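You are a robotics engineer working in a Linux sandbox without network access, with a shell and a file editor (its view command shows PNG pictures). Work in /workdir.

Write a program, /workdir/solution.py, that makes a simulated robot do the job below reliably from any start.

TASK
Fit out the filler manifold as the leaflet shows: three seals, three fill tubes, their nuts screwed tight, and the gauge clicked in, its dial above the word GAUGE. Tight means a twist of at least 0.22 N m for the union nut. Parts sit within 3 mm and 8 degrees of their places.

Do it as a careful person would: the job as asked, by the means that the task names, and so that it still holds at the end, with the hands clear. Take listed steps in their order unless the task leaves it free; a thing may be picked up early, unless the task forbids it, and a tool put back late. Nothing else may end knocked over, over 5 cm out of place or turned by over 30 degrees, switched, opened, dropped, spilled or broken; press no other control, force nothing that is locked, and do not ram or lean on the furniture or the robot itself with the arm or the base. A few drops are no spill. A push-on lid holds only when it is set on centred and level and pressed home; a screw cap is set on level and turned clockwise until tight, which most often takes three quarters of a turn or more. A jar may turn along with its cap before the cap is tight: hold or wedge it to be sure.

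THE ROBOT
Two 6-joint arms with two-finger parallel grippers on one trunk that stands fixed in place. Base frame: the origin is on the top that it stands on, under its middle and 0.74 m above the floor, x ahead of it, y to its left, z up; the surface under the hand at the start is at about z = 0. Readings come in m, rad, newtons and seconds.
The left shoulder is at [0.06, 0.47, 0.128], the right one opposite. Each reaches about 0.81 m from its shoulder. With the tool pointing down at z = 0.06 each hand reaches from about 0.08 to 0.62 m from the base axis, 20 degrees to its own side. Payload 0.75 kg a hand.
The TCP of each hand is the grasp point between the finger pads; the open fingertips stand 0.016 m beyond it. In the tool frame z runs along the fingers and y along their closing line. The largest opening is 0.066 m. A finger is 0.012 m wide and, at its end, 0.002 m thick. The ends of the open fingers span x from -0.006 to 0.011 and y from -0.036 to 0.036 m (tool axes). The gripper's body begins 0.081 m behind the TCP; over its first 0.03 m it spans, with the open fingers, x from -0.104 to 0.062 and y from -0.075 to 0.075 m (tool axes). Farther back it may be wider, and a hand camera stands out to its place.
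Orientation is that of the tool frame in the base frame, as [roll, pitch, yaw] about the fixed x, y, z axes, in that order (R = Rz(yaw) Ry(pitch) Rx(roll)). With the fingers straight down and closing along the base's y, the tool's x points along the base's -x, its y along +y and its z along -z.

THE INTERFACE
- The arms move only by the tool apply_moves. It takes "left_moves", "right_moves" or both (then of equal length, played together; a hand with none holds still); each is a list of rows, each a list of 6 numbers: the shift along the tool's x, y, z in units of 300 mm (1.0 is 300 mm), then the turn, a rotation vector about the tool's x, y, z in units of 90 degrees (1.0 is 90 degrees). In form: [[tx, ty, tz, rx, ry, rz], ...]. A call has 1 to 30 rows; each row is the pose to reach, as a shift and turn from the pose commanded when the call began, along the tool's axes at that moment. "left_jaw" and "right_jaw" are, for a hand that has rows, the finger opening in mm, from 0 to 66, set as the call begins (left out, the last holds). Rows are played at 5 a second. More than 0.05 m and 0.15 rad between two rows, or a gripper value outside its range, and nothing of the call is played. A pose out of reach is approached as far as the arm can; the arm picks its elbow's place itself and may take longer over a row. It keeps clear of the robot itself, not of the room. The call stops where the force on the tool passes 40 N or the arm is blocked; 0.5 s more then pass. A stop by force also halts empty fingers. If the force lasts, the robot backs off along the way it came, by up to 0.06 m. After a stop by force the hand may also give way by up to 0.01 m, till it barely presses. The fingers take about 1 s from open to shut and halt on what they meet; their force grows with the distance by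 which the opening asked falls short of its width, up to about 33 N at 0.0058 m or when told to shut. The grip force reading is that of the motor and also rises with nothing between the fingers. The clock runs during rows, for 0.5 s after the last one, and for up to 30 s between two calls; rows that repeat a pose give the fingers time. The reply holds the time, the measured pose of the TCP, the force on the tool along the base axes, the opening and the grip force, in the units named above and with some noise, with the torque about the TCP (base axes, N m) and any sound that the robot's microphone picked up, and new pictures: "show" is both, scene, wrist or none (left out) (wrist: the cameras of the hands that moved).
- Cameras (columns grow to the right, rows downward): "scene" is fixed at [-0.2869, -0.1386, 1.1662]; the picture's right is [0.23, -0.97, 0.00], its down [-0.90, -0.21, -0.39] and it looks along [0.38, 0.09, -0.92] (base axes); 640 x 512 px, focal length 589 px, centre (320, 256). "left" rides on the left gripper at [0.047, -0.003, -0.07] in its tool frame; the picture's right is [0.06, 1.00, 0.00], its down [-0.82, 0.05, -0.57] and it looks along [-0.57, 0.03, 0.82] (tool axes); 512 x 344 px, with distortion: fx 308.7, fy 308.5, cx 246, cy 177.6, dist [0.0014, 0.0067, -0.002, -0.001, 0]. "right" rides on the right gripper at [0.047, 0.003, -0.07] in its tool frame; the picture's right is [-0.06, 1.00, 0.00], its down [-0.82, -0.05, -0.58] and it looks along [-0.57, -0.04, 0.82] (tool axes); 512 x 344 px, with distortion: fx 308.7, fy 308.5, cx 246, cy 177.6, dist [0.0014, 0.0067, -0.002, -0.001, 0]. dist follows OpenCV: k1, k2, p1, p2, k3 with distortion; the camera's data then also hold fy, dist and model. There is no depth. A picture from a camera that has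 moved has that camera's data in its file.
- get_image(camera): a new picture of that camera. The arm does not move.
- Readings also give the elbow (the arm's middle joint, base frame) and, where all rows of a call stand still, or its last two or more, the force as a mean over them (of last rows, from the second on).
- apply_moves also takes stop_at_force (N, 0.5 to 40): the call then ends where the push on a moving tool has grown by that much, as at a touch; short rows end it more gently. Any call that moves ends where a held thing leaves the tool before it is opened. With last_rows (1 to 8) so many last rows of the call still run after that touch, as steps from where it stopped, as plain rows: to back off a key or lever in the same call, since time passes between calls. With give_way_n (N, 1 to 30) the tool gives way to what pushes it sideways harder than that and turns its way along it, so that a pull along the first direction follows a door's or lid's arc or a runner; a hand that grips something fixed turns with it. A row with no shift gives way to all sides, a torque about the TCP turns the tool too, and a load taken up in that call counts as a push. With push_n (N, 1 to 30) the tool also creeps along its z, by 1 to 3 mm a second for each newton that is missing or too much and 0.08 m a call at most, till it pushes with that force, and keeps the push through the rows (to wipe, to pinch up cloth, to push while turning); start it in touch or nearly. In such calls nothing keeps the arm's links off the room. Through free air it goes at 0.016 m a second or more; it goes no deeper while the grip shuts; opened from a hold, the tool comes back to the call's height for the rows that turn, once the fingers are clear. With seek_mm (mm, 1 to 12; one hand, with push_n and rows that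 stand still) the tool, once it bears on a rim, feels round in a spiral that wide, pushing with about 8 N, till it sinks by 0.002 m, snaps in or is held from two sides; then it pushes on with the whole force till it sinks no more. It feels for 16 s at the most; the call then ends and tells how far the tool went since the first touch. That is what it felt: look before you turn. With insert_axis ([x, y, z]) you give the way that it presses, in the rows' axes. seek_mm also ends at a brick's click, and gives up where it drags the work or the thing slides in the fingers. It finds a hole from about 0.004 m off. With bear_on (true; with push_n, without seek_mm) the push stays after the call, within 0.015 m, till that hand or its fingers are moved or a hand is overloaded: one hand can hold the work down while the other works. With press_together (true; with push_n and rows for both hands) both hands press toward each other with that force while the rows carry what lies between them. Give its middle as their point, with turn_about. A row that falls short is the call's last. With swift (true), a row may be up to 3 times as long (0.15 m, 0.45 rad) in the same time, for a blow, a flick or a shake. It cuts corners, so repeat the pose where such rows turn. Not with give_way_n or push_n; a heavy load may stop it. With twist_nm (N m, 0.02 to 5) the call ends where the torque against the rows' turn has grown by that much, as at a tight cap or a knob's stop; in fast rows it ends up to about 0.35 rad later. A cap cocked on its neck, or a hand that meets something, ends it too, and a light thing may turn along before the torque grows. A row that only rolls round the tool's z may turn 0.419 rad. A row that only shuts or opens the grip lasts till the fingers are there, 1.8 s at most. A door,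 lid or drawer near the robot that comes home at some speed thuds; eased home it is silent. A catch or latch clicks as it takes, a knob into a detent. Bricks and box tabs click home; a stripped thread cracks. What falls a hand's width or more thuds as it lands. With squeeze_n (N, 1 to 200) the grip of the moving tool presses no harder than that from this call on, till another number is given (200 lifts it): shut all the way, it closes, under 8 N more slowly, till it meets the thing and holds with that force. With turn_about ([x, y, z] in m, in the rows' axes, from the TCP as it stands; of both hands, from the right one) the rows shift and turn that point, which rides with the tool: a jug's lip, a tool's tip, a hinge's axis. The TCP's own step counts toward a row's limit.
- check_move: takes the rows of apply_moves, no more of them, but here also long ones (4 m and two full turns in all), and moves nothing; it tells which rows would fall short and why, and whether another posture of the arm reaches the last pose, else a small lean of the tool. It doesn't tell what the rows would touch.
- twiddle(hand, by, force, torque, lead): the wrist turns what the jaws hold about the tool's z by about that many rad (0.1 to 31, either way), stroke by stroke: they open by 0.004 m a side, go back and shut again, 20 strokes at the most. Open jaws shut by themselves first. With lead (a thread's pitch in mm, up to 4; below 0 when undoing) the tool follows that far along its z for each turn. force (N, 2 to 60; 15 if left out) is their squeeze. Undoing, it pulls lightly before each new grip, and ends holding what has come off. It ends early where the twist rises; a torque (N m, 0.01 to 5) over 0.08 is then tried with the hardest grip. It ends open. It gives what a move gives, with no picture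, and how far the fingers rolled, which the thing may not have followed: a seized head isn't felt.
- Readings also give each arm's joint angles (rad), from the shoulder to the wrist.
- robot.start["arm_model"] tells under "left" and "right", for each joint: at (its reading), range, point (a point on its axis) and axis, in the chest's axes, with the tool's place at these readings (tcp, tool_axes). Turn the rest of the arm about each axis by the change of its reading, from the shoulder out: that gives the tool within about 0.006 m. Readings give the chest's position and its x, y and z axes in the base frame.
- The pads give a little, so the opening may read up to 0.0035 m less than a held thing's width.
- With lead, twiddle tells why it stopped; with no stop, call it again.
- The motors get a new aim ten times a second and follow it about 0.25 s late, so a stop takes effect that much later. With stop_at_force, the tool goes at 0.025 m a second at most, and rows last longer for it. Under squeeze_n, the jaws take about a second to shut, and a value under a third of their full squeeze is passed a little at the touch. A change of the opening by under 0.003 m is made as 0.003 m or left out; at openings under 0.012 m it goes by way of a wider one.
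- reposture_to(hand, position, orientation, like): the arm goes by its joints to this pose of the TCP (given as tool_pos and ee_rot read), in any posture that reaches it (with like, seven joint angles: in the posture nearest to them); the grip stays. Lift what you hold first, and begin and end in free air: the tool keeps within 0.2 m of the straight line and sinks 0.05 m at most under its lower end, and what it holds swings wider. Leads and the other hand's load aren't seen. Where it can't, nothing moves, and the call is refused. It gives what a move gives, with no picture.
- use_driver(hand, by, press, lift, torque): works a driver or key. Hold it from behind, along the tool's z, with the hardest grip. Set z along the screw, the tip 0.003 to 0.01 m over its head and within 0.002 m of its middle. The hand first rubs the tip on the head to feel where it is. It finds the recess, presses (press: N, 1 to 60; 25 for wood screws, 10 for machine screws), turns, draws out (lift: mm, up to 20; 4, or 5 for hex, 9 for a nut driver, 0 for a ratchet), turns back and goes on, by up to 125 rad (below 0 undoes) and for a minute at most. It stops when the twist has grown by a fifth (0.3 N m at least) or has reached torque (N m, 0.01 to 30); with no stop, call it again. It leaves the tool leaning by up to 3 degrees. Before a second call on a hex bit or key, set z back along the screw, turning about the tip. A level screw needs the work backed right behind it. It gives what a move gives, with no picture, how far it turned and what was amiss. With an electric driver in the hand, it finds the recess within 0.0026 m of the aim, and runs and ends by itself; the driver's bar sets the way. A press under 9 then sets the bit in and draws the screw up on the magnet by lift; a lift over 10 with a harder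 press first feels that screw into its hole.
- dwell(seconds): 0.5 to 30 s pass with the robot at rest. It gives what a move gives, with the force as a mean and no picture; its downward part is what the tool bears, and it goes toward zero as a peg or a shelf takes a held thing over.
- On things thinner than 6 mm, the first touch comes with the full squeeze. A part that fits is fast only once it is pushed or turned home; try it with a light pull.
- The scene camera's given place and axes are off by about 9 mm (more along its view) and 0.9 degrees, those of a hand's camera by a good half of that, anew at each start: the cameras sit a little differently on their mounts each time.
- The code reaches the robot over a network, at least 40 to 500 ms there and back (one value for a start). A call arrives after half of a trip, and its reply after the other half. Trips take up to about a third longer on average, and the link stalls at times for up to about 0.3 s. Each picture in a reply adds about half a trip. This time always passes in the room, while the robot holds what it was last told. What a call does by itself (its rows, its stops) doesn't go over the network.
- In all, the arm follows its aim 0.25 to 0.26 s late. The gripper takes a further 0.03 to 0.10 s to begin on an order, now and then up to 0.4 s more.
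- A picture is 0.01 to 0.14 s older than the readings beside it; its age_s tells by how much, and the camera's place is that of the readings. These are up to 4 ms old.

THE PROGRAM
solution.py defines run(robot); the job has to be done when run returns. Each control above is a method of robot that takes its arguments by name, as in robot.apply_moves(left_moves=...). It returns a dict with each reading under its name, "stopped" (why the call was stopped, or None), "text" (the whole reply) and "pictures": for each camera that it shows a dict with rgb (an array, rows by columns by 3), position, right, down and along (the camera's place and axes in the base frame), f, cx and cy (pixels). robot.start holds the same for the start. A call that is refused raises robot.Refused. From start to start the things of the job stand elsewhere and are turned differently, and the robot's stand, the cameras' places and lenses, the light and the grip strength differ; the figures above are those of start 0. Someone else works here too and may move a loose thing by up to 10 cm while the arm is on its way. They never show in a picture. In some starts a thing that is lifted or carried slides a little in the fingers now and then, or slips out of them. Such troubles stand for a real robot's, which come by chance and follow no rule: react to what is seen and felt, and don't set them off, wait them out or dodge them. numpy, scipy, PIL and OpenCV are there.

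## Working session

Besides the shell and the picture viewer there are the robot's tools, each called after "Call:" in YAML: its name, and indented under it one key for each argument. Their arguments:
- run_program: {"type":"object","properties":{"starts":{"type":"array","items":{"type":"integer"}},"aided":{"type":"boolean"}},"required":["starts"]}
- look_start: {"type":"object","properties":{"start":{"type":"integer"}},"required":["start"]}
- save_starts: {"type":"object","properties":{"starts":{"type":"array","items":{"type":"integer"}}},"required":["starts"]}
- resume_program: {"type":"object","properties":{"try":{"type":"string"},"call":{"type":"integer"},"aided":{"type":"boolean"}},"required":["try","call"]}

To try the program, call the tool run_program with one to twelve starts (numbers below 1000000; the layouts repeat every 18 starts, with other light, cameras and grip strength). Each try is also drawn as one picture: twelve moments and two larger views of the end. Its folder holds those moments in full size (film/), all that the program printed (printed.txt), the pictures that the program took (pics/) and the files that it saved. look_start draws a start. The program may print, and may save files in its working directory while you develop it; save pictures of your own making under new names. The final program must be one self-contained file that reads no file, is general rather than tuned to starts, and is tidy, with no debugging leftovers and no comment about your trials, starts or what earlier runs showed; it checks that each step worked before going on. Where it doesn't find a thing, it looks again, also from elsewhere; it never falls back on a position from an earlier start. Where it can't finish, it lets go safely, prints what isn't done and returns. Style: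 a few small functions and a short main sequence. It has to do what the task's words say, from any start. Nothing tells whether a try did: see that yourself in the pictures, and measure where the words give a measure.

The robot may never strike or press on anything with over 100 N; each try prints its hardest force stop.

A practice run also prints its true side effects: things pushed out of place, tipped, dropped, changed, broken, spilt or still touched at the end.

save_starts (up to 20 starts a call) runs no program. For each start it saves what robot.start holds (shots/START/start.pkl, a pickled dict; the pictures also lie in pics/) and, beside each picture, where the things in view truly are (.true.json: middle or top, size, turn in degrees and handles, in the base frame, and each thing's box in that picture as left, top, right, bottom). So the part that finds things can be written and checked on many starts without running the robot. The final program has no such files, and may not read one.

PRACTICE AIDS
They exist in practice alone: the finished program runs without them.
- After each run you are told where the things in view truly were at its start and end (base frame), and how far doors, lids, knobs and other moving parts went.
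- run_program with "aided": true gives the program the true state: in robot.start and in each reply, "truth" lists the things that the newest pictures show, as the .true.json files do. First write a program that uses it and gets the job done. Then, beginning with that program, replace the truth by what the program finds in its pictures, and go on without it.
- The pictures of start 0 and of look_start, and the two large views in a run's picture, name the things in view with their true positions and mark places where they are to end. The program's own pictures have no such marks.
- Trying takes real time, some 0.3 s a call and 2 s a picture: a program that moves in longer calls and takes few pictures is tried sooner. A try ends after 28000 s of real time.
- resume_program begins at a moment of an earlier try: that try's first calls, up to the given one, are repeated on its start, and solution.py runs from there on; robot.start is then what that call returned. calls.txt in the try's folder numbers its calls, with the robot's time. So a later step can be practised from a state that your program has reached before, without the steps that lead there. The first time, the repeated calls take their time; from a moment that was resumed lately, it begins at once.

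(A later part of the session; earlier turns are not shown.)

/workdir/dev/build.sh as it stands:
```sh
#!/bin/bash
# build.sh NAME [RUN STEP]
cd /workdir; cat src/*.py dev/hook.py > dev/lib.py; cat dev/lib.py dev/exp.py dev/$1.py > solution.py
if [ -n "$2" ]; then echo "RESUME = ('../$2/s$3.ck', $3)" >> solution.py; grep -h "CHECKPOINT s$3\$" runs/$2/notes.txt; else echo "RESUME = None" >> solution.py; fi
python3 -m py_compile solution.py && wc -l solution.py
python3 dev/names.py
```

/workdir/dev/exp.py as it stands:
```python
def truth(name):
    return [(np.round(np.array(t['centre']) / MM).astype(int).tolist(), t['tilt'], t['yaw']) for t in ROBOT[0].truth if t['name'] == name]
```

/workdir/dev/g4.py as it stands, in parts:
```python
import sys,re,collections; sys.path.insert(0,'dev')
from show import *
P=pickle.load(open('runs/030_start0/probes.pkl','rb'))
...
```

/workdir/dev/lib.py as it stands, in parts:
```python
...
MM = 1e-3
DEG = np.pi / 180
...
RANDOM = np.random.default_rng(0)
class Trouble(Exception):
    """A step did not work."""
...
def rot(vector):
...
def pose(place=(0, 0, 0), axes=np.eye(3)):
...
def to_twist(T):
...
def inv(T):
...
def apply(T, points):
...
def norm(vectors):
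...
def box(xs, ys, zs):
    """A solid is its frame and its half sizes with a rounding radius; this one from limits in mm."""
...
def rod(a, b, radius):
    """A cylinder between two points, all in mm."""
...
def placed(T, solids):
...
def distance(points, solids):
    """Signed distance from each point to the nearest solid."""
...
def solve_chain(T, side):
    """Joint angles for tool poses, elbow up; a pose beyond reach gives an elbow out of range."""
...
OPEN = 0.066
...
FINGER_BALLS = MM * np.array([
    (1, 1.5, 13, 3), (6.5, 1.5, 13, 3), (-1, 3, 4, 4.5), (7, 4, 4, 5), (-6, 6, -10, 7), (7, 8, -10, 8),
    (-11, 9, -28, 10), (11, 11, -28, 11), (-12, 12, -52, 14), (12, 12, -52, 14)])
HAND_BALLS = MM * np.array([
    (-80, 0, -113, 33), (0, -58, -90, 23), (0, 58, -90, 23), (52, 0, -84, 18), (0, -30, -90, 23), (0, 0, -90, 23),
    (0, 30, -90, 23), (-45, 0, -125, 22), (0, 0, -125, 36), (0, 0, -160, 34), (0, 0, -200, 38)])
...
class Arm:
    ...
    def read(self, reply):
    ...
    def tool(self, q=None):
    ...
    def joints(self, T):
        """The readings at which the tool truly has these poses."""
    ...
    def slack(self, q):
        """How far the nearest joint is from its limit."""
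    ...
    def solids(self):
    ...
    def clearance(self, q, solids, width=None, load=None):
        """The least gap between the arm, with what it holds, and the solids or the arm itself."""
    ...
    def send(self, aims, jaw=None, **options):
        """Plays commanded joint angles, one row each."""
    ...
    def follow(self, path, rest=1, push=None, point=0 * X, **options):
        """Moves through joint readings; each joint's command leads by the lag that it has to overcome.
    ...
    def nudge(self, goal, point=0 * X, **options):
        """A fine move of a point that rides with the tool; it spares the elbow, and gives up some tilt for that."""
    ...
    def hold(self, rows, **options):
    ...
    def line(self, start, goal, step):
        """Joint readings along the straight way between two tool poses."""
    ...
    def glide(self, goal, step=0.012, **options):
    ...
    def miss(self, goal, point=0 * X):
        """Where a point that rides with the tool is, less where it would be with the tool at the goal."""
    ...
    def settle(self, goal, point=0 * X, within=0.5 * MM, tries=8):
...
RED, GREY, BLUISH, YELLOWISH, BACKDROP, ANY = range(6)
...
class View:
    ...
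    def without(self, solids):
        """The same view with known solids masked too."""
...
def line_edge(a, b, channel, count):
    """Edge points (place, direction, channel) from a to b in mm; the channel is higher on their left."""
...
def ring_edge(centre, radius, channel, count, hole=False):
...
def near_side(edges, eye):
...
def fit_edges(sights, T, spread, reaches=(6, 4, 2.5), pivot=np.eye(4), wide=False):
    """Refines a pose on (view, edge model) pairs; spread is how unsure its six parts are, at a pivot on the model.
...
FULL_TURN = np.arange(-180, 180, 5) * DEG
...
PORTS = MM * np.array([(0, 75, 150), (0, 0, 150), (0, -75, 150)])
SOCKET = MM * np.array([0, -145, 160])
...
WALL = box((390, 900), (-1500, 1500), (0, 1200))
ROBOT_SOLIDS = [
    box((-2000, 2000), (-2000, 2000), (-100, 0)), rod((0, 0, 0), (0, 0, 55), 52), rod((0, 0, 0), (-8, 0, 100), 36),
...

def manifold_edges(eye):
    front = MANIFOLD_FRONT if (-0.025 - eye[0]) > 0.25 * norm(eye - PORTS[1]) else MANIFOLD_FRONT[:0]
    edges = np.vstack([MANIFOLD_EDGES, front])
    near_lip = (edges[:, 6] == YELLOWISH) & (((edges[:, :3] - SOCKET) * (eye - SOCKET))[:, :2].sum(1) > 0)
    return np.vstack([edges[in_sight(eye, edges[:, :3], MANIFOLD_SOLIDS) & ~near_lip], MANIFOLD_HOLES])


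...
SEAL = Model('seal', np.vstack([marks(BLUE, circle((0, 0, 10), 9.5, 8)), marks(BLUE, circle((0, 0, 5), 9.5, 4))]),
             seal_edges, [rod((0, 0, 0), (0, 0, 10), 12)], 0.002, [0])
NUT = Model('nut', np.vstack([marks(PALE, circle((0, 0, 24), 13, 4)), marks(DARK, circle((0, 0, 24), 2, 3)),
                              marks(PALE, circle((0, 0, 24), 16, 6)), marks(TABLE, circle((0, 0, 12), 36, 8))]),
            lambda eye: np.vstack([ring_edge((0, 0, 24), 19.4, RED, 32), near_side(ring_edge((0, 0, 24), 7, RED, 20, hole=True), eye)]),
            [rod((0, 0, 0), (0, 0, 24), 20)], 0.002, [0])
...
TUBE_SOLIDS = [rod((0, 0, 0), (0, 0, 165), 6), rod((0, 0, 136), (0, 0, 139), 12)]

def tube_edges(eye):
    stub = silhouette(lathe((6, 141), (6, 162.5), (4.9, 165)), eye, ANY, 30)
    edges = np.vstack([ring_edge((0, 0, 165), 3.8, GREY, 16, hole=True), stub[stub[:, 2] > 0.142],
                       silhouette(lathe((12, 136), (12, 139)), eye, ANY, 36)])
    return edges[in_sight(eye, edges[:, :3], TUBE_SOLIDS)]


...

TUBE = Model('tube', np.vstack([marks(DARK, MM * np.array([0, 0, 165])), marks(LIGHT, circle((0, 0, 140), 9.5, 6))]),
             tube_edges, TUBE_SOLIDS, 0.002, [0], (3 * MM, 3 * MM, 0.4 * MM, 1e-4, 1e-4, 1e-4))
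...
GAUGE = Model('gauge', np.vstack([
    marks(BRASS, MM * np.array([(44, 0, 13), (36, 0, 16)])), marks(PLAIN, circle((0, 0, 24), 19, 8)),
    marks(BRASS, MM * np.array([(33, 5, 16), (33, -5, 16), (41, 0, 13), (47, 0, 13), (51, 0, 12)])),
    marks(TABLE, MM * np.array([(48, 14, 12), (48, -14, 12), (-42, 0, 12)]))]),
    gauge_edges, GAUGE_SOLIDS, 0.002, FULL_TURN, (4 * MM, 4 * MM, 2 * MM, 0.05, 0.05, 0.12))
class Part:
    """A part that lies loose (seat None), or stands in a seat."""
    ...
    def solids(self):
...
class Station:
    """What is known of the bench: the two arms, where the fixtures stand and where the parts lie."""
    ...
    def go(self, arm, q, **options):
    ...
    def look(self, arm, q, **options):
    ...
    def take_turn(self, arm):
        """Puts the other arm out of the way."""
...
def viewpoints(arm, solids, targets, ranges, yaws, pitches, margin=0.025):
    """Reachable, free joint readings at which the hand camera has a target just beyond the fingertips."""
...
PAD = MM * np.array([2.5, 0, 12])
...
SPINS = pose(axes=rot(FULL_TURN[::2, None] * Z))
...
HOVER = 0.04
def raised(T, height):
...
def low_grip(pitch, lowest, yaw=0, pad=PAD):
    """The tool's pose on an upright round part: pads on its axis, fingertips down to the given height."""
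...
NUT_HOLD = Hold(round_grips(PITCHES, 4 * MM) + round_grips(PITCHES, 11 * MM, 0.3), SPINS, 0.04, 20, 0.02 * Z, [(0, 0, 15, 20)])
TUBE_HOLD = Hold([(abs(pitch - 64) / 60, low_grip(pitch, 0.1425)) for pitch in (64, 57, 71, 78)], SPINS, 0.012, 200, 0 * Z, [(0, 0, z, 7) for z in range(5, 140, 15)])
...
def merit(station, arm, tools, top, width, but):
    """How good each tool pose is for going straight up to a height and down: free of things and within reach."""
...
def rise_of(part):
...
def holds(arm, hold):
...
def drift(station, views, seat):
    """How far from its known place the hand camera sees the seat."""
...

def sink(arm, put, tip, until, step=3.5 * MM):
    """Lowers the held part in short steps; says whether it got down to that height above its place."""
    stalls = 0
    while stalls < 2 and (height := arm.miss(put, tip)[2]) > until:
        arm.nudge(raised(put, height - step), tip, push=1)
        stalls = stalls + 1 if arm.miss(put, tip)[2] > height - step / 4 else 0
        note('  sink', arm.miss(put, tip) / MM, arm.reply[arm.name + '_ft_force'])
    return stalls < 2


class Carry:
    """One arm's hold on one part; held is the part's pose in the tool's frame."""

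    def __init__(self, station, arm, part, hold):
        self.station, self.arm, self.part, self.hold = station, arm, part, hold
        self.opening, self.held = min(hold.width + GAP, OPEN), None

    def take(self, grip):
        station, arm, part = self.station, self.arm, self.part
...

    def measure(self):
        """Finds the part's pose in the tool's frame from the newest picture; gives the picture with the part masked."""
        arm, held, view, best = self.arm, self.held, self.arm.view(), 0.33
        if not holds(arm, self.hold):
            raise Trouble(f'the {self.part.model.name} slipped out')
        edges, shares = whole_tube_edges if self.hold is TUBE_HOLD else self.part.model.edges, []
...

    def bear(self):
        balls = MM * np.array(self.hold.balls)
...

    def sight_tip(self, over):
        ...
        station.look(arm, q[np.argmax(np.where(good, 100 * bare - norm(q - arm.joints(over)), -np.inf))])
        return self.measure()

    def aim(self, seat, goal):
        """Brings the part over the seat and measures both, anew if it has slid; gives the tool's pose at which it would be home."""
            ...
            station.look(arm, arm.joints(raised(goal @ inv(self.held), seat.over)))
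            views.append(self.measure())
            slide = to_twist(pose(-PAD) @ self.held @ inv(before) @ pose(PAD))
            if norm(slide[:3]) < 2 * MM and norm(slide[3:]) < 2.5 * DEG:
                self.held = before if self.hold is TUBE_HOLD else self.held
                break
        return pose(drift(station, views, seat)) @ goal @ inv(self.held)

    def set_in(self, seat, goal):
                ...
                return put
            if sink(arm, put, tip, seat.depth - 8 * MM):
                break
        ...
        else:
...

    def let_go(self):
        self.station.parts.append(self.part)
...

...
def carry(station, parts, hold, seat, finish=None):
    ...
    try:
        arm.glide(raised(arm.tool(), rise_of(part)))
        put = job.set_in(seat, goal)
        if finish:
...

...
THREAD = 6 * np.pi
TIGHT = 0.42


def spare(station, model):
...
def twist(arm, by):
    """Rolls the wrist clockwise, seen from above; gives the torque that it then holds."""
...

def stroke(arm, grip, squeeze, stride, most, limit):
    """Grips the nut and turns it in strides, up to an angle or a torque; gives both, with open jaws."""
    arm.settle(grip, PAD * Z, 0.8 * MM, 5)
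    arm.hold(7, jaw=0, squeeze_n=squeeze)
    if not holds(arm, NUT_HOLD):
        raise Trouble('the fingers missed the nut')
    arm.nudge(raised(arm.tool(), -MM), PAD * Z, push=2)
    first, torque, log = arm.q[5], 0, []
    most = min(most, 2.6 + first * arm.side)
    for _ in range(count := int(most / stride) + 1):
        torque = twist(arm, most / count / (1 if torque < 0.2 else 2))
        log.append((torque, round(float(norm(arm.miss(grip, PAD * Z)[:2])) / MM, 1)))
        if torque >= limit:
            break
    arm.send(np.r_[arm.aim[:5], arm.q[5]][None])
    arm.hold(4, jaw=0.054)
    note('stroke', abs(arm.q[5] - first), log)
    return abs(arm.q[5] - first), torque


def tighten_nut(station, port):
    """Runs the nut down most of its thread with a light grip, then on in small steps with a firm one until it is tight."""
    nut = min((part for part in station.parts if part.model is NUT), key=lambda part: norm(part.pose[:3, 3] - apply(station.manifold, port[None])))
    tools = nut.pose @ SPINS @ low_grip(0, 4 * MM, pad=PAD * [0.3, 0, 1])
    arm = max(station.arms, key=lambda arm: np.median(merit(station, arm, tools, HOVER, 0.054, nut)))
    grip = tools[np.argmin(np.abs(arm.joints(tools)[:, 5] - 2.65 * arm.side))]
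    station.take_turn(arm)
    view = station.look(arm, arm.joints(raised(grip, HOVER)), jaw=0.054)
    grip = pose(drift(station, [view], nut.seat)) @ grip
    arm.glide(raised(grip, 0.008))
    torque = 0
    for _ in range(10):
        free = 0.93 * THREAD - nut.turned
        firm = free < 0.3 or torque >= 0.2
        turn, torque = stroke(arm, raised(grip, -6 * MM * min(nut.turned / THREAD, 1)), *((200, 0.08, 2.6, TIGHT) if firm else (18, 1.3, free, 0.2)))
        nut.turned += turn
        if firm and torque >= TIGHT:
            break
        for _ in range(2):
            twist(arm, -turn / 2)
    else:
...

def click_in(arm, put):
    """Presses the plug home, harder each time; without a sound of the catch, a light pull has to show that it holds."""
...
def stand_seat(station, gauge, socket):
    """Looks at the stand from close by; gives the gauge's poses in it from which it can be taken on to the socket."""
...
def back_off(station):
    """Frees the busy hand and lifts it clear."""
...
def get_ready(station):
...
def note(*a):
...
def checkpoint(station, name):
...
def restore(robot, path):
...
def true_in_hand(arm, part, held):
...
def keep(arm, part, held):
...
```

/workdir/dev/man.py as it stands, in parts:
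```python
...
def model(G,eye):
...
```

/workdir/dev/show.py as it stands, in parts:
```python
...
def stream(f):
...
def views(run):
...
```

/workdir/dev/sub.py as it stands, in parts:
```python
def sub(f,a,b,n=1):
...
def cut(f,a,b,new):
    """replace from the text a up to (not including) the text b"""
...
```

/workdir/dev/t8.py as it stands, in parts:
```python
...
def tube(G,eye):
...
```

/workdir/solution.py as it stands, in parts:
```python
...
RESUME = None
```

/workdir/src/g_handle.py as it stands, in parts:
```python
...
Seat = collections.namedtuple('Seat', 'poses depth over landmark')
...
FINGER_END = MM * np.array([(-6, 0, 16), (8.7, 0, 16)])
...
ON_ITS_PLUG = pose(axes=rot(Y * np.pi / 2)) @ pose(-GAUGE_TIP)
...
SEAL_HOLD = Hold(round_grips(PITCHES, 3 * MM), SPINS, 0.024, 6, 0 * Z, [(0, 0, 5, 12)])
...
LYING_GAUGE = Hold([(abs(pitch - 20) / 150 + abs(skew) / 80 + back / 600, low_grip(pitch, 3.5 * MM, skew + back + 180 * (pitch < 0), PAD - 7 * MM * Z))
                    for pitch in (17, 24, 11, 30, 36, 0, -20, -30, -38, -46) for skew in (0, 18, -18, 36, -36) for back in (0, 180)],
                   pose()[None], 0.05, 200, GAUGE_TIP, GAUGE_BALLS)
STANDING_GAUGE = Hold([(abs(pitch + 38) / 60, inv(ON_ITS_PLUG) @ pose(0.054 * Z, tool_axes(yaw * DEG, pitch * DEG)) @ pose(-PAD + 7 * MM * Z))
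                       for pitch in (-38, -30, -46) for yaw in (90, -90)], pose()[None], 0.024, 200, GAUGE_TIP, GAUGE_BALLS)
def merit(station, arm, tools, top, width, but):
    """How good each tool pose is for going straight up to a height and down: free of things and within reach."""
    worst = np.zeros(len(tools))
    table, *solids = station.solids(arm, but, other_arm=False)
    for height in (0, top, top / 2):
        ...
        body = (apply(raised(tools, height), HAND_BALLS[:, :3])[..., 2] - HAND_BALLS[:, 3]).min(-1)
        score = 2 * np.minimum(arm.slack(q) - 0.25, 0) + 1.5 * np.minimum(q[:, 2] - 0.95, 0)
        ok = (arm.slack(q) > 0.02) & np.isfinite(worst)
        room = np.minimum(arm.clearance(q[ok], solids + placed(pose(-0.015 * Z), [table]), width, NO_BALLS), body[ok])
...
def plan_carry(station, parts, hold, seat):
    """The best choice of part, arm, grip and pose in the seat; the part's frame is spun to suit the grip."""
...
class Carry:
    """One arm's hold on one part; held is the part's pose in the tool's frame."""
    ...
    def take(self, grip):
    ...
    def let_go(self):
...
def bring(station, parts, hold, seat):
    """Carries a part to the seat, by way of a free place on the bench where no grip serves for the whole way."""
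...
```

View /workdir/v/m.png

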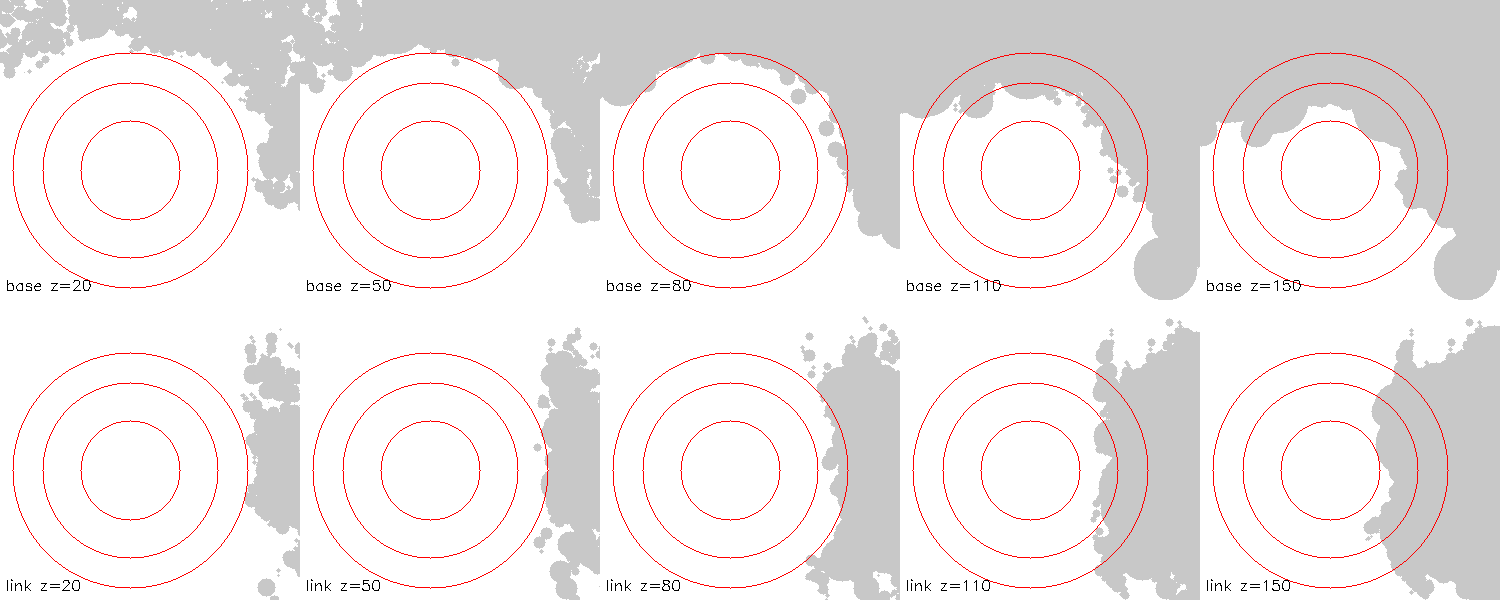

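```bash
cd /workdir; cat > dev/g6.py <<'E'
from g4 import *
import glob
near=lambda T:T[norm(T[:,:2,3]-[.06,-.47])<.25]
F_,B_=near(F)[::3],near(B)
def allballs(w=.066):
    finger=FINGER_BALLS+[0,w/2,0,0]; return np.vstack([HAND_BALLS,finger,finger*[1,-1,1,1]])
balls=allballs()
ZS=np.array([0,25,50,75,100,125,150,200])*MM
def dome(P,R):
    r=norm(P[...,:2]-[.06,-.47]); z=P[...,2]; d=np.full(r.shape,9.)
    for k in range(len(ZS)-1):
        a=np.array([R[k],ZS[k]]); v=np.array([R[k+1],ZS[k+1]])-a
        t=np.clip(((r-a[0])*v[0]+(z-a[1])*v[1])/(v@v),0,1); d=np.minimum(d,np.hypot(r-a[0]-t*v[0],z-a[1]-t*v[1]))
    return np.where((r<np.interp(z,ZS,R))&(z<ZS[-1]),-d,d)
grp=np.r_[0,1,1,2,3,3,3,3,4,4,4,[5,5,5,5,6,6,7,7,8,8]*2]
PB,PF=apply(B_,balls[:,:3]),apply(F_,balls[:,:3])
def gap(P,x): return (dome(P,x[:8])-balls[:,3]-x[8:][grp])
def res(x): return np.r_[gap(PB,x).min(1),np.minimum(gap(PF,x).min(1),0),0.5*x[8:],0.3*np.diff(x[:8],2)]/MM
x=least_squares(res,np.r_[np.array([135,128,118,108,90,70,60,55])*MM,np.zeros(9)],loss='soft_l1',f_scale=3,x_scale=MM,diff_step=None).x
print((x/MM).round()); g=gap(PB,x); print(np.percentile(g.min(1)/MM,[0,5,25,50,75,95,100]).round())
for i in np.argsort(-g.min(1))[:8]:
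    T=B_[i]; print(round(g[i].min()/MM),(balls[g[i].argmin()]/MM).round(),(T[:3,3]/MM).round(),solve_chain(T,-1).round(2))
print('real')
for run in glob.glob('runs/029_*'):
  last=-9
  for c in stream(run+'/calls.pkl'):
    if "robot's body" in c[3]['text'] and c[0]-last>3:
        r=c[3]; T=pose(r['right_tool_pos'],Rotation.from_euler('xyz',r['right_ee_rot']).as_matrix())
        if norm(T[:2,3]-[.06,-.47])<.25:
            balls=allballs(r['right_grip_width']); g=gap(apply(T,balls[:,:3]),x); print(run[-2:],c[0],round(g.min()/MM),(balls[g.argmin()]/MM).round(),(T[:3,3]/MM).round(),solve_chain(T,-1).round(2),r['chest position'])
    if "robot's body" in c[3]['text']: last=c[0]
E
cd dev; sed -i "s#sys.path.insert(0,'dev')#sys.path.insert(0,'/workdir/dev')#" g4.py; cd ..; python3 dev/g6.py
```

```text
[ 86.  92.  98. 104.  16.  23.  34.  42.  10.   7.   6.  -0.  -0.  12.  14.  12.  14.]
[-11.  -6.  -3.   1.   3.   8.  68.]
68 [ 11.  44. -28.  11.] [-123. -351.   64.] [ 2.56 -0.29  2.46 -0.    0.97 -0.44]
60 [ 11.  44. -28.  11.] [-106. -349.   73.] [ 2.48 -0.43  2.54  0.04  0.94 -0.36]
44 [  7.  41. -10.   8.] [ -72. -358.   80.] [ 2.44 -0.5   2.56 -0.    1.09 -0.06]
44 [  7.  41. -10.   8.] [ -76. -354.   78.] [ 2.44 -0.48  2.55 -0.    1.07 -0.19]
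42 [ 6. 34. 13.  3.] [ -77. -364.  101.] [ 2.48 -0.54  2.51 -0.    1.18 -0.3 ]
39 [ 12.  45. -52.  14.] [ -93. -343.   45.] [ 2.45 -0.31  2.56 -0.    0.9  -0.55]
29 [ -6. -39. -10.   7.] [ -76. -355.   79.] [ 2.44 -0.48  2.55  0.    1.07  2.47]
25 [ 12.  45. -52.  14.] [ -82. -346.   41.] [ 2.42 -0.34  2.59 -0.    0.88 -0.65]
real
35 496 6 [-12.  40. -52.  14.] [ 183. -348.   41.] [ 0.8  -0.39  2.64 -0.02  0.91 -2.1 ] [0.0001, -0.0002, 0.1281]
35 508 4 [-12. -39. -52.  14.] [ 186. -351.   31.] [ 0.78 -0.36  2.65 -0.03  0.86  2.25] [0.0001, -0.0002, 0.1281]
35 518 8 [ 12. -40. -52.  14.] [ 186. -352.   37.] [ 0.78 -0.38  2.65 -0.03  0.89  0.86] [0.0001, -0.0002, 0.1281]
11 97 2 [ 11.  31. -28.  11.] [  44. -318.   48.] [ 1.67 -0.48  2.67  0.01  0.98 -0.59] [0.0001, 0.0, 0.1282]
t8 673 3 [ 12.  45. -52.  14.] [ 240. -455.   28.] [ 0.55 -0.2   2.63 -0.51  0.96 -0.83] [0.0, -0.0002, 0.128]
20 458 6 [ 11. -40. -28.  11.] [   7. -311.   44.] [ 1.9  -0.42  2.64 -0.01  0.93  0.85] [-0.0002, 0.0, 0.1281]
20 469 7 [ 12.  40. -52.  14.] [   4. -312.   41.] [ 1.91 -0.41  2.65 -0.    0.91 -0.72] [-0.0002, 0.0, 0.1281]
```

```bash
cd /workdir; for s in 10 11 14 20 33 35; do sed -n '/===== the gauge/,$p' runs/029_start$s/notes.txt | grep -E "\] down|press" | cut -c1-60 | tr '\n' ' '; echo; done; cat dev/sub.py; cat dev/tr.sh
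```

```text
[584] down [ 0.271 -0.572  2.911] [605] down [ 0.044 -0.425  2.256] [606] press 10 [-0.274 -0.995  1.849] [-1.5, 2.2, 9.3] [607] press 16 [-0.868 -1.419  0.408] [-1.9, 10.0, 11.0] 
[578] down [1.202 0.531 1.249] [598] down [ 0.106 -0.46   2.038] [599] press 10 [-0.296 -2.338  1.402] [-1.1, 3.8, 9.2] [600] press 16 [-0.644 -4.578  0.192] [-1.2, 8.7, 10.5] 
[511] down [ 0.995 -0.361  2.406] [536] down [ 0.29  -0.322  1.85 ] [537] press 10 [-0.684 -2.453  0.787] [-0.4, 6.5, 10.8] [538] press 16 [-0.9   -4.452 -1.686] [0.7, 16.1, 11.2] 
[610] down [0.457 0.779 2.271] [628] down [-0.098 -0.761  3.424] [629] press 10 [-0.782 -2.338  3.296] [5.1, 12.5, 10.9] [630] press 16 [-1.509 -3.908  1.999] [4.1, 17.9, 14.2] 
[586] down [0.375 0.039 3.06 ] [605] down [ 0.01  -0.144  1.6  ] [606] press 10 [-0.61  -1.68   0.802] [0.2, 8.4, 10.8] [607] press 16 [-0.532 -4.234 -1.925] [0.9, 19.3, 14.8] 
[667] down [-0.275  0.18   2.032] [689] down [0.11  0.046 1.48 ] [690] press 10 [-0.815 -1.11   1.618] [0.0, 4.7, 5.6] [691] press 16 [-1.192 -1.412  0.23 ] [3.2, 16.4, 9.6] 
def sub(f,a,b,n=1):
    s=open('/workdir/src/'+f).read(); assert s.count(a)>=1,(f,a); assert n!=1 or s.count(a)==1,(f,a,s.count(a)); open('/workdir/src/'+f,'w').write(s.replace(a,b))
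def cut(f,a,b,new):
    """replace from the text a up to (not including) the text b"""
    s=open('/workdir/src/'+f).read(); assert s.count(a)==1,(f,a,s.count(a)); i=s.index(a); j=len(s) if b is None else s.index(b,i+1); open('/workdir/src/'+f,'w').write(s[:i]+new+s[j:])
#!/bin/bash
for r in runs/$1*; do echo "## ${r#runs/}: $(grep -E 'TROUBLE|landed|carry trouble|Traceback' $r/notes.txt | sed -E 's/ \[.*\]$//; s/TROUBLE //; s/the (left|right) arm was held up: stopped in row//; s/; the commanded.*//; s/\(the readings.*//; s/landed on the rim/RIM/' | grep -v 'carry trouble' | cut -c1-75 | head -${2:-14} | tr '\n' ';')"; done
```

```bash
cd /workdir; cp -r src /tmp/src_029; cat > /tmp/p1.py <<'E'
import sys; sys.path.insert(0,'/workdir/dev')
from sub import *
cut('d_models.py','ROBOT_SOLIDS = [','def manifold_edges','''# The bench top, and the room round the robot's mast and feet that it keeps its hands out of.
ROBOT_SOLIDS = [
    box((-2000, 2000), (-2000, 2000), (-100, 0)), rod((0, 0, 0), (0, 0, 55), 53), rod((0, 0, 0), (-8, 0, 100), 40),
    rod((0, 0, 60), (-200, 0, 610), 40),
    *[solid for y in (470, -470) for solid in (rod((60, y, 0), (60, y, 26), 128), rod((60, y, 0), (60, y, 92), 120),
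                                               rod((60, y, 0), (60, y, 170), 70), box((-160, 60), (y - 85, y + 85), (0, 90)))]]


''')
cut('d_models.py','def tube_edges','TUBE = Model','''TUBE_TOP = np.vstack([ring_edge((0, 0, 165), 3.95, GREY, 16, hole=True), ring_edge((0, 0, 165), 5.15, GREY, 20)])


def tube_edges(eye):
    """The flat ring at the top; it is the surest thing to see of a standing tube."""
    return TUBE_TOP


def whole_tube_edges(eye):
    side = 6.2 * np.cross(Z, eye) / np.hypot(*eye[:2])
    low = np.vstack([near_side(ring_edge((0, 0, 0.5), 5.9, ANY, 32), eye),
                     *[line_edge(way * side + 3 * Z, way * side + 70 * Z, ANY, 12) for way in (1, -1)]])
    hidden = distance(eye + (low[:, :3] - eye) * ((eye[2] - 0.1375) / (eye[2] - low[:, 2:3])), TUBE_SOLIDS[1:]) < 0.7 * MM
    return np.vstack([TUBE_TOP, low[~hidden]])


''')
cut('g_handle.py','def sink(','class Carry','''def sink(arm, put, tip, until, pushes, step=3.5 * MM):
    """Lowers the held part in short steps, with the next push at each stall; says whether it got down to that height above its place."""
    stalls = 0
    while stalls < len(pushes) and (height := arm.miss(put, tip)[2]) > until:
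        arm.nudge(raised(put, height - step), tip, push=pushes[stalls])
        stalls = stalls + 1 if arm.miss(put, tip)[2] > height - step / 4 else 0
        note('  sink', arm.miss(put, tip) / MM, arm.reply[arm.name + '_ft_force'])
    return stalls < len(pushes)


''')
cut('g_handle.py','    def measure(self)','    def bear','''    def lift(self, height):
        """Straight up: clear of where the part was, and on to the height at which it travels if the arm can."""
        arm, start = self.arm, self.arm.tool()
        path = arm.line(start, raised(start, max(height - self.part.pose[2, 3], rise_of(self.part))), 0.012)
        needed = arm.tool(path)[:, 2, 3] < start[2, 3] + rise_of(self.part) + 0.006
        free = (arm.slack(path) > 0.02) & (arm.clearance(path, self.station.solids(arm)) > 0.005)
        arm.follow(path[np.logical_and.accumulate(needed | free)])

    def measure(self, edges):
        """Finds the part's pose in the tool's frame from the newest picture; gives the picture with the part masked."""
        arm, held, view, best = self.arm, self.held, self.arm.view(), 0.33
        if not holds(arm, self.hold):
            raise Trouble(f'the {self.part.model.name} slipped out')
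        shares = []
        for slide, wide in ((0.6, False), (1, True), (3, True)):
            spread = [3 * MM * slide, 0.7 * MM, 3 * MM * slide, 0.012, 0.05 * slide, 0.012]
            T, share, _ = fit_edges([(view, edges)], arm.tool() @ held, spread, (8, 4, 2.5), inv(held) @ pose(PAD), wide)
            shares.append(round(float(share), 2))
            if share > best + 0.07:
                self.held, best = inv(arm.tool()) @ T, share
            if best > 0.85:
                break
        note('in hand', shares, to_twist(pose(-PAD) @ self.held @ inv(held) @ pose(PAD)) / MM, 'w', arm.width, 'TRUE', true_in_hand(arm, self.part, self.held), keep(arm, self.part, held))
        self.bear()
        return view.without(placed(arm.tool() @ self.held, self.part.model.solids))

''')
sub('g_handle.py','''        return self.measure()
''','''        return self.measure(whole_tube_edges)
''')
sub('g_handle.py','''            views.append(self.measure())
            slide = to_twist(pose(-PAD) @ self.held @ inv(before) @ pose(PAD))
            if norm(slide[:3]) < 2 * MM and norm(slide[3:]) < 2.5 * DEG:
                self.held = before if self.hold is TUBE_HOLD else self.held
                break
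''','''            views.append(self.measure(self.part.model.edges))
            slide = to_twist(pose(-PAD) @ self.held @ inv(before) @ pose(PAD))
            if self.hold is TUBE_HOLD and norm(slide[:3]) < MM and norm(slide[3:]) < DEG:
                self.held = before
                break
            if self.hold is not TUBE_HOLD and norm(slide[:3]) < 2 * MM and norm(slide[3:]) < 2.5 * DEG:
                break
''')
cut('g_handle.py','            if sink(arm, put, tip, seat.depth - 8 * MM):','    def let_go','''            if sink(arm, put, tip, seat.depth - 8 * MM, (0, 0.3, 1)):
                break
            note('landed on the rim', hop / MM)
            arm.glide(raised(arm.tool(), 0.012))
        else:
            raise Trouble(f'the {self.part.model.name} did not go in')
        for height in np.arange(seat.depth - 0.02, 0.005, -0.02):
            arm.glide(raised(put, height), step=0.005, push=0)
            note('  down', arm.miss(put, tip) / MM, arm.reply[arm.name + '_ft_force'])
            if not sink(arm, put, tip, height + 0.006, (1, 2, 4)):
                break
        else:
            sink(arm, put, tip, 0.006, (0, 1, 2, 4))
            sink(arm, put, tip, -1 * MM, (0.5, 1.5))
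        note('down', arm.miss(put, tip) / MM)
        if arm.miss(put, tip)[2] > 0.007:
            raise Trouble(f'the {self.part.model.name} stuck on its way in')
        return put

''')
sub('g_handle.py','''        arm.glide(raised(arm.tool(), rise_of(part)))
''','''        job.lift(goal[2, 3] + seat.over)
''')
cut('h_job.py','def stroke(','def click_in','''def stroke(arm, grip, squeeze, stride, most, limit):
    """Grips the nut and turns it in strides, up to an angle or a torque; gives both, with open jaws."""
    arm.settle(grip, PAD * Z, 0.8 * MM, 5)
    arm.hold(7, jaw=0, squeeze_n=squeeze)
    if not holds(arm, NUT_HOLD):
        raise Trouble('the fingers missed the nut')
    arm.nudge(raised(arm.tool(), -MM), PAD * Z, push=2)
    first, torque, log = arm.q[5], 0, []
    for _ in range(count := int(most / stride) + 1):
        torque = twist(arm, most / count / (1 if torque < 0.2 else 2))
        log.append((torque, round(float(norm(arm.miss(grip, PAD * Z)[:2])) / MM, 1)))
        if torque >= limit:
            break
    arm.send(np.r_[arm.aim[:5], arm.q[5]][None])
    arm.hold(4, jaw=NUT_OPENING)
    note('stroke', abs(arm.q[5] - first), log)
    return abs(arm.q[5] - first), torque


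def free_roll(station, arm, nut):
    """The longest clockwise roll round the nut that is free: how good it is, its first grip and its angle."""
    tools = nut.pose @ SPINS @ low_grip(0, 4 * MM, pad=PAD * [0.3, 0, 1])
    rolls, merits = arm.side * arm.joints(tools)[:, 5], merit(station, arm, tools, HOVER, NUT_OPENING, nut)
    runs = itertools.groupby(np.argsort(-rolls), lambda i: np.isfinite(merits[i]) and abs(rolls[i]) < 2.7)
    run = max((list(run) for free, run in runs if free), key=len, default=[0])
    return np.median(merits[run]) + len(run) / 10, tools[run[0]], rolls[run[0]] - rolls[run[-1]]


def tighten_nut(station, port):
    """Runs the nut down most of its thread with a light grip, then on in small steps with a firm one until it is tight."""
    nut = min((part for part in station.parts if part.model is NUT), key=lambda part: norm(part.pose[:3, 3] - apply(station.manifold, port[None])))
    arm = max(station.arms, key=lambda arm: free_roll(station, arm, nut)[0])
    _, grip, roll = free_roll(station, arm, nut)
    note('roll', arm.name, roll)
    if roll < 1:
        raise Trouble('no hand has room to turn the nut')
    station.take_turn(arm)
    view = station.look(arm, arm.joints(raised(grip, HOVER)), jaw=NUT_OPENING)
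    grip = pose(drift(station, [view], nut.seat)) @ grip
    arm.glide(raised(grip, 0.008))
    torque = 0
    for _ in range(int(1.5 * THREAD / roll) + 4):
        free = 0.93 * THREAD - nut.turned
        firm = free < 0.3 or torque >= 0.2
        manner = (200, 0.08, min(roll, 2.6), TIGHT) if firm else (18, 1.3, min(roll, free), 0.2)
        turn, torque = stroke(arm, raised(grip, -6 * MM * min(nut.turned / THREAD, 1)), *manner)
        nut.turned += turn
        if firm and torque >= TIGHT:
            break
        for _ in range(2):
            twist(arm, -turn / 2)
    else:
        raise Trouble('the nut did not get tight')
    note('tight', nut.turned / 2 / np.pi, torque)
    arm.glide(raised(arm.tool(), HOVER + 0.01), rest=2, show='wrist')
    arm.view()


''')
sub('h_job.py','TIGHT = 0.42\n','TIGHT = 0.42\nNUT_OPENING = 0.054\n')
E
python3 /tmp/p1.py && dev/build.sh full && cat > dev/z7.py <<'E'
import sys,glob; sys.path.insert(0,'dev')
from show import *
import lib; lib.note=lambda *a:None
for run in sorted(glob.glob('runs/029_*')):
    st=restore(None,run+'/s4.ck')
    for a in st.arms: a.width=.066
    o=[]
    tubes=[p for p in st.parts if p.model is TUBE]
    for p,t in zip(PORTS,tubes): t.pose=st.manifold@pose(p-.1265*Z)
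    for p in PORTS:
        nut=Part(NUT,st.manifold@pose(p-MM*Z)); st.parts.append(nut)
        t=min(tubes,key=lambda t:norm(t.pose[:2,3]-nut.pose[:2,3]))
        o.append([np.round([free_roll(st,a,nut)[i] for i in (0,2)],1).tolist() for a in st.arms])
    print(run[-2:],st.manifold[:2,3].round(2),o)
E
python3 dev/z7.py
```

```text
1700 solution.py
10 [ 0.21 -0.01] [[[2.9, 5.2], [-inf, 0.0]], [[2.9, 5.2], [2.9, 5.2]], [[-inf, 0.0], [2.9, 5.2]]]
11 [ 0.21 -0.01] [[[2.9, 5.2], [-inf, 0.0]], [[2.9, 5.2], [2.9, 5.2]], [[-inf, 0.0], [2.9, 5.2]]]
12 [ 0.2  -0.01] [[[2.9, 5.2], [-inf, 0.0]], [[2.9, 5.2], [2.8, 5.1]], [[-inf, 0.0], [2.9, 5.2]]]
14 [ 0.21 -0.01] [[[2.9, 5.2], [-inf, 0.0]], [[2.9, 5.2], [2.9, 5.2]], [[-inf, 0.0], [2.9, 5.2]]]
15 [ 0.21 -0.01] [[[2.9, 5.2], [-inf, 0.0]], [[2.9, 5.2], [2.9, 5.2]], [[-inf, 0.0], [2.9, 5.2]]]
19 [ 0.21 -0.01] [[[2.9, 5.2], [-inf, 0.0]], [[2.9, 5.2], [2.9, 5.2]], [[-inf, 0.0], [2.9, 5.2]]]
20 [ 0.21 -0.01] [[[2.9, 5.2], [-inf, 0.0]], [[2.9, 5.2], [2.9, 5.2]], [[-inf, 0.0], [2.9, 5.2]]]
27 [0.06 0.04] [[[2.9, 5.2], [-inf, 0.0]], [[1.9, 3.5], [2.1, 4.0]], [[2.1, 3.8], [1.9, 3.5]]]
33 [ 0.21 -0.01] [[[2.9, 5.2], [-inf, 0.0]], [[2.9, 5.2], [2.9, 5.2]], [[-inf, 0.0], [2.9, 5.2]]]
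34 [0.21 0.04] [[[2.9, 5.2], [-inf, 0.0]], [[2.9, 5.2], [-inf, 0.0]], [[2.5, 5.2], [2.9, 5.2]]]
35 [ 0.21 -0.01] [[[2.9, 5.2], [-inf, 0.0]], [[2.9, 5.2], [2.9, 5.2]], [[-inf, 0.0], [2.9, 5.2]]]
t8 [ 0.21 -0.01] [[[2.9, 5.2], [-inf, 0.0]], [[2.9, 5.2], [2.9, 5.2]], [[-inf, 0.0], [2.9, 5.2]]]
```

```bash
cd /workdir; cat > /tmp/p2.py <<'E'
import sys; sys.path.insert(0,'/workdir/dev')
from sub import *
sub('g_handle.py','''    worst = np.zeros(len(tools))
''','''    tips = np.vstack([FINGER_END + way * width / 2 * Y for way in (1, -1)])
    worst = np.where(apply(tools, tips)[..., 2].min(-1) > 0, 0, -np.inf)
''')
sub('g_handle.py','''        score = 2 * np.minimum(arm.slack(q) - 0.25, 0) + 1.5 * np.minimum(q[:, 2] - 0.95, 0)
''','''        score = 2 * np.minimum(arm.slack(q) - 0.25, 0) + 1.5 * np.minimum(q[:, 2] - 0.95, 0) - 2 * np.abs(tools[:, 2, 1])
''')
E
python3 /tmp/p2.py; cat > dev/toss.py <<'E'
def toss(station, part, hold, R, centre, low):
    """Lets a part go in another attitude, as low as the arm can."""
    for h in np.arange(low, 0.16, 0.012):
        xy = apply(station.manifold, RANDOM.uniform([-0.15, -0.36, 0], [0.14, 0.2, 0], (400, 3)))
        xy = xy[distance(xy + 0.005 * Z, station.solids(station.left, part, False)[1:]) > (0.085 if part.model is TUBE else 0.06)][:25]
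        poses = (pose(xy + h * Z)[:, None] @ SPINS[::2] @ pose(axes=R) @ pose(-centre)).reshape(-1, 4, 4)
        plan = plan_carry(station, [part], hold, Seat(poses, 0, HOVER, None))
        if plan: break
    part, arm, grip, goal = plan
    note('toss', part.model.name, h)
    job = Carry(station, arm, part, hold); job.take(grip); job.lift(0.1)
    station.go(arm, arm.joints(raised(goal @ grip, HOVER))); arm.glide(goal @ grip)
    part.pose, part.seat = goal, None
    job.let_go(); station.parts.remove(part)
    c = apply(goal, centre[None])[0] * [1, 1, 0] + 0.012 * Z
    SPOTS.append(c); station.fixtures = station.fixtures + [rod(c / MM * [1, 1, 0], c / MM * [1, 1, 4], 35)]
    return c
SPOTS = []
def photos(station, c, n=7):
    for k in range(n):
        arm = station.right if c[1] < 0.05 else station.left
        station.take_turn(arm)
        q = viewpoints(arm, station.solids(arm), [c], [(0.15, 0.15, 0.17, 0.15, 0.33, 0.33, 0.42)[k]], FULL_TURN[::3], DEG * np.array([(0, 20, 40, -30, 0, 25, 45)[k]]), 0.012)
        if len(q): station.look(arm, q[RANDOM.integers(len(q))], jaw=OPEN); note('PHOTO', c)
@harness
def run(robot):
    station = restore(robot, RESUME[0]); fixtures = station.fixtures
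    of = lambda m: [p for p in station.parts if p.model is m]
    jobs = [(lambda: of(NUT)[0], NUT_HOLD, rot(Y * 90 * DEG), 0.012 * Z, 0.022), (lambda: of(NUT)[0], NUT_HOLD, rot(Y * 145 * DEG), 0.012 * Z, 0.03),
            (lambda: of(SEAL)[0], SEAL_HOLD, rot(Y * 90 * DEG), 0.005 * Z, 0.013), (lambda: of(TUBE)[0], TUBE_HOLD, rot(Y * 88 * DEG), 0.085 * Z, 0.012)]
    for part, *rest in jobs:
        try: photos(station, toss(station, part(), *rest))
        except Trouble as t: note('TROUBLE', t); back_off(station)
    if EDGE:
        socket = Seat((station.manifold @ pose(SOCKET - 0.0135 * Z) @ ON_ITS_PLUG)[None], 0.0135, HOVER, (manifold_edges, station.manifold))
        g = bring(station, of(GAUGE), LYING_GAUGE, stand_seat(station, of(GAUGE)[0], socket))[0]
        photos(station, toss(station, g, STANDING_GAUGE, rot(Y * 23 * DEG) @ rot(X * 90 * DEG), 0.012 * Z, 0.027))
    else:
        photos(station, toss(station, of(GAUGE)[0], LYING_GAUGE, rot(Y * -140 * DEG), 0.012 * Z, 0.035))
    station.fixtures = fixtures
    for arm in station.arms: station.take_turn(arm)
    checkpoint(station, 's1')
EDGE = True
E
dev/build.sh toss 029_start33 1
```

```text
[48] CHECKPOINT s1
1729 solution.py
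```

```bash
cd /workdir; python3 - <<'E'
s=open('dev/toss.py').read()
s=s.replace("    station = restore(robot, RESUME[0]); fixtures = station.fixtures\n","    station = Station(robot); get_ready(station); fixtures = station.fixtures; EDGE = int(robot.start['pictures']['scene']['rgb'].sum()) % 2\n").replace("EDGE = True\n","")
open('dev/toss.py','w').write(s)
E
dev/build.sh toss
```

```text
1728 solution.py
```

Call:
run_program:
  starts: [36,37,40,44]
  aided: true

```text
start 36: the program ran to its end; ended at 541 s after 157 calls; force stops 0; side effects: none; picture: runs/031_start36/film.png
truly, at the start (base frame, m): tube seal middle [0.374, -0.033, 0.005], turned 160.0 degrees; fill tube middle [0.135, 0.26, 0.089], turned -90.0 degrees; tube seal middle [0.085, -0.097, 0.005], turned 148.0 degrees; fill tube middle [0.2, 0.26, 0.089], turned -90.0 degrees; tube seal middle [0.102, -0.197, 0.005], turned 59.0 degrees; fill tube middle [0.265, 0.26, 0.089], turned -90.0 degrees; union nut middle [0.091, -0.31, 0.012], turned -39.0 degrees; union nut middle [0.201, -0.285, 0.012], turned -139.0 degrees; union nut middle [0.015, -0.246, 0.012], turned 47.0 degrees; pressure gauge middle [0.275, -0.48, 0.012], turned 135.0 degrees; leaflet middle [0.462, -0.394, 0.133], turned -89.0 degrees
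truly, at the end (base frame, m): tube seal middle [0.374, -0.033, 0.005], turned 160.0 degrees; fill tube middle [0.069, 0.137, 0.01], turned 30.0 degrees; tube seal middle [0.085, -0.097, 0.005], turned 148.0 degrees; fill tube middle [0.2, 0.26, 0.089], turned -90.0 degrees; tube seal middle [0.102, -0.197, 0.005], turned 59.0 degrees; fill tube middle [0.265, 0.26, 0.089], turned -90.0 degrees; union nut middle [0.106, -0.251, 0.012], turned -35.0 degrees; union nut middle [0.185, -0.292, 0.012], turned -149.0 degrees; union nut middle [0.367, 0.028, 0.012], turned 83.0 degrees; pressure gauge middle [0.254, -0.241, 0.012], turned 2.0 degrees; leaflet middle [0.462, -0.394, 0.133], turned -89.0 degrees

start 37: the program ran to its end; ended at 669 s after 210 calls; force stops 0; side effects: none; picture: runs/031_start37/film.png
truly, at the start (base frame, m): tube seal middle [0.011, 0.093, 0.005], turned -125.0 degrees; fill tube middle [0.135, 0.26, 0.089], turned -90.0 degrees; tube seal middle [0.059, 0.063, 0.005], turned 86.0 degrees; fill tube middle [0.2, 0.26, 0.089], turned -90.0 degrees; tube seal middle [0.296, 0.189, 0.005], turned -47.0 degrees; fill tube middle [0.265, 0.26, 0.089], turned -90.0 degrees; union nut middle [0.246, -0.269, 0.012], turned -145.0 degrees; union nut middle [0.139, -0.018, 0.012], turned -118.0 degrees; union nut middle [0.037, -0.169, 0.012], turned 139.0 degrees; pressure gauge middle [0.323, -0.131, 0.012], turned -63.0 degrees; leaflet middle [0.514, -0.374, 0.133], turned -89.0 degrees
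truly, at the end (base frame, m): tube seal middle [0.011, 0.093, 0.005], turned -125.0 degrees; fill tube middle [0.067, -0.189, 0.01], turned -4.0 degrees; tube seal middle [0.073, 0.148, 0.012], turned 90.0 degrees; fill tube middle [0.2, 0.26, 0.089], turned -90.0 degrees; tube seal middle [0.296, 0.189, 0.005], turned -47.0 degrees; fill tube middle [0.265, 0.26, 0.089], turned -90.0 degrees; union nut middle [0.246, -0.269, 0.012], turned -145.0 degrees; union nut middle [0.368, -0.103, 0.019], turned 107.0 degrees; union nut middle [0.041, -0.178, 0.012], turned 136.0 degrees; pressure gauge middle [0.102, -0.157, 0.012], turned -26.0 degrees; leaflet middle [0.514, -0.374, 0.133], turned -89.0 degrees

start 40: the program ran to its end; ended at 442 s after 122 calls; force stops 0; side effects: none; picture: runs/031_start40/film.png
truly, at the start (base frame, m): tube seal middle [0.363, 0.122, 0.005], turned -86.0 degrees; fill tube middle [0.135, 0.26, 0.089], turned -90.0 degrees; tube seal middle [0.361, 0.19, 0.005], turned -110.0 degrees; fill tube middle [0.2, 0.26, 0.089], turned -90.0 degrees; tube seal middle [0.275, 0.05, 0.005], turned 114.0 degrees; fill tube middle [0.265, 0.26, 0.089], turned -90.0 degrees; union nut middle [0.146, -0.319, 0.012], turned 142.0 degrees; union nut middle [0.111, -0.085, 0.012], turned 65.0 degrees; union nut middle [0.334, -0.109, 0.012], turned -98.0 degrees; pressure gauge middle [0.049, -0.264, 0.012], turned 169.0 degrees; leaflet middle [0.48, -0.407, 0.133], turned -92.0 degrees
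truly, at the end (base frame, m): tube seal middle [0.363, 0.122, 0.005], turned -86.0 degrees; fill tube middle [0.135, 0.26, 0.089], turned -90.0 degrees; tube seal middle [0.361, 0.19, 0.005], turned -110.0 degrees; fill tube middle [0.2, 0.26, 0.089], turned -90.0 degrees; tube seal middle [0.323, -0.029, 0.012], turned -30.0 degrees; fill tube middle [0.265, 0.26, 0.089], turned -90.0 degrees; union nut middle [0.326, -0.143, 0.012], turned -121.0 degrees; union nut middle [0.111, -0.085, 0.012], turned 65.0 degrees; union nut middle [0.091, 0.161, 0.02], turned -70.0 degrees; pressure gauge middle [0.049, -0.264, 0.012], turned 169.0 degrees; leaflet middle [0.48, -0.407, 0.133], turned -92.0 degrees
    return bound(*args, **kwds)
ValueError: attempt to get argmax of an empty sequence

start 44: the program ran to its end; ended at 540 s after 156 calls; force stops 0; side effects: none; picture: runs/031_start44/film.png
truly, at the start (base frame, m): tube seal middle [0.311, 0.097, 0.005], turned -148.0 degrees; fill tube middle [0.135, 0.26, 0.089], turned -90.0 degrees; tube seal middle [0.381, 0.287, 0.005], turned 87.0 degrees; fill tube middle [0.2, 0.26, 0.089], turned -90.0 degrees; tube seal middle [0.11, -0.081, 0.005], turned -112.0 degrees; fill tube middle [0.265, 0.26, 0.089], turned -90.0 degrees; union nut middle [0.094, -0.169, 0.012], turned 89.0 degrees; union nut middle [0.378, -0.056, 0.012], turned 133.0 degrees; union nut middle [0.03, -0.284, 0.012], turned 62.0 degrees; pressure gauge middle [0.24, -0.473, 0.012], turned -173.0 degrees; leaflet middle [0.507, -0.332, 0.133], turned -87.0 degrees
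truly, at the end (base frame, m): tube seal middle [0.081, 0.167, 0.012], turned 109.0 degrees; fill tube middle [0.346, 0.125, 0.01], turned -31.0 degrees; tube seal middle [0.381, 0.287, 0.005], turned 87.0 degrees; fill tube middle [0.2, 0.26, 0.089], turned -90.0 degrees; tube seal middle [0.11, -0.081, 0.005], turned -112.0 degrees; fill tube middle [0.265, 0.26, 0.089], turned -90.0 degrees; union nut middle [0.121, -0.252, 0.02], turned 69.0 degrees; union nut middle [0.367, 0.062, 0.012], turned -25.0 degrees; union nut middle [0.03, -0.284, 0.012], turned 62.0 degrees; pressure gauge middle [0.24, -0.473, 0.012], turned -173.0 degrees
 File "solution.py", line 1194, in look_again
    raise Trouble(f'the {part.model.name} is not where it was')
<run_path>.Trouble: the gauge is not where it was
```

```bash
cd /workdir; for r in runs/031*; do echo "## $r"; sed -n '/\] parts/,$p' $r/notes.txt | grep -E "toss|TROUBLE|again|Error|File" | cut -c1-120 | head -24; done
```

```text
## runs/031_start36
## runs/031_start37
## runs/031_start40
## runs/031_start44
```

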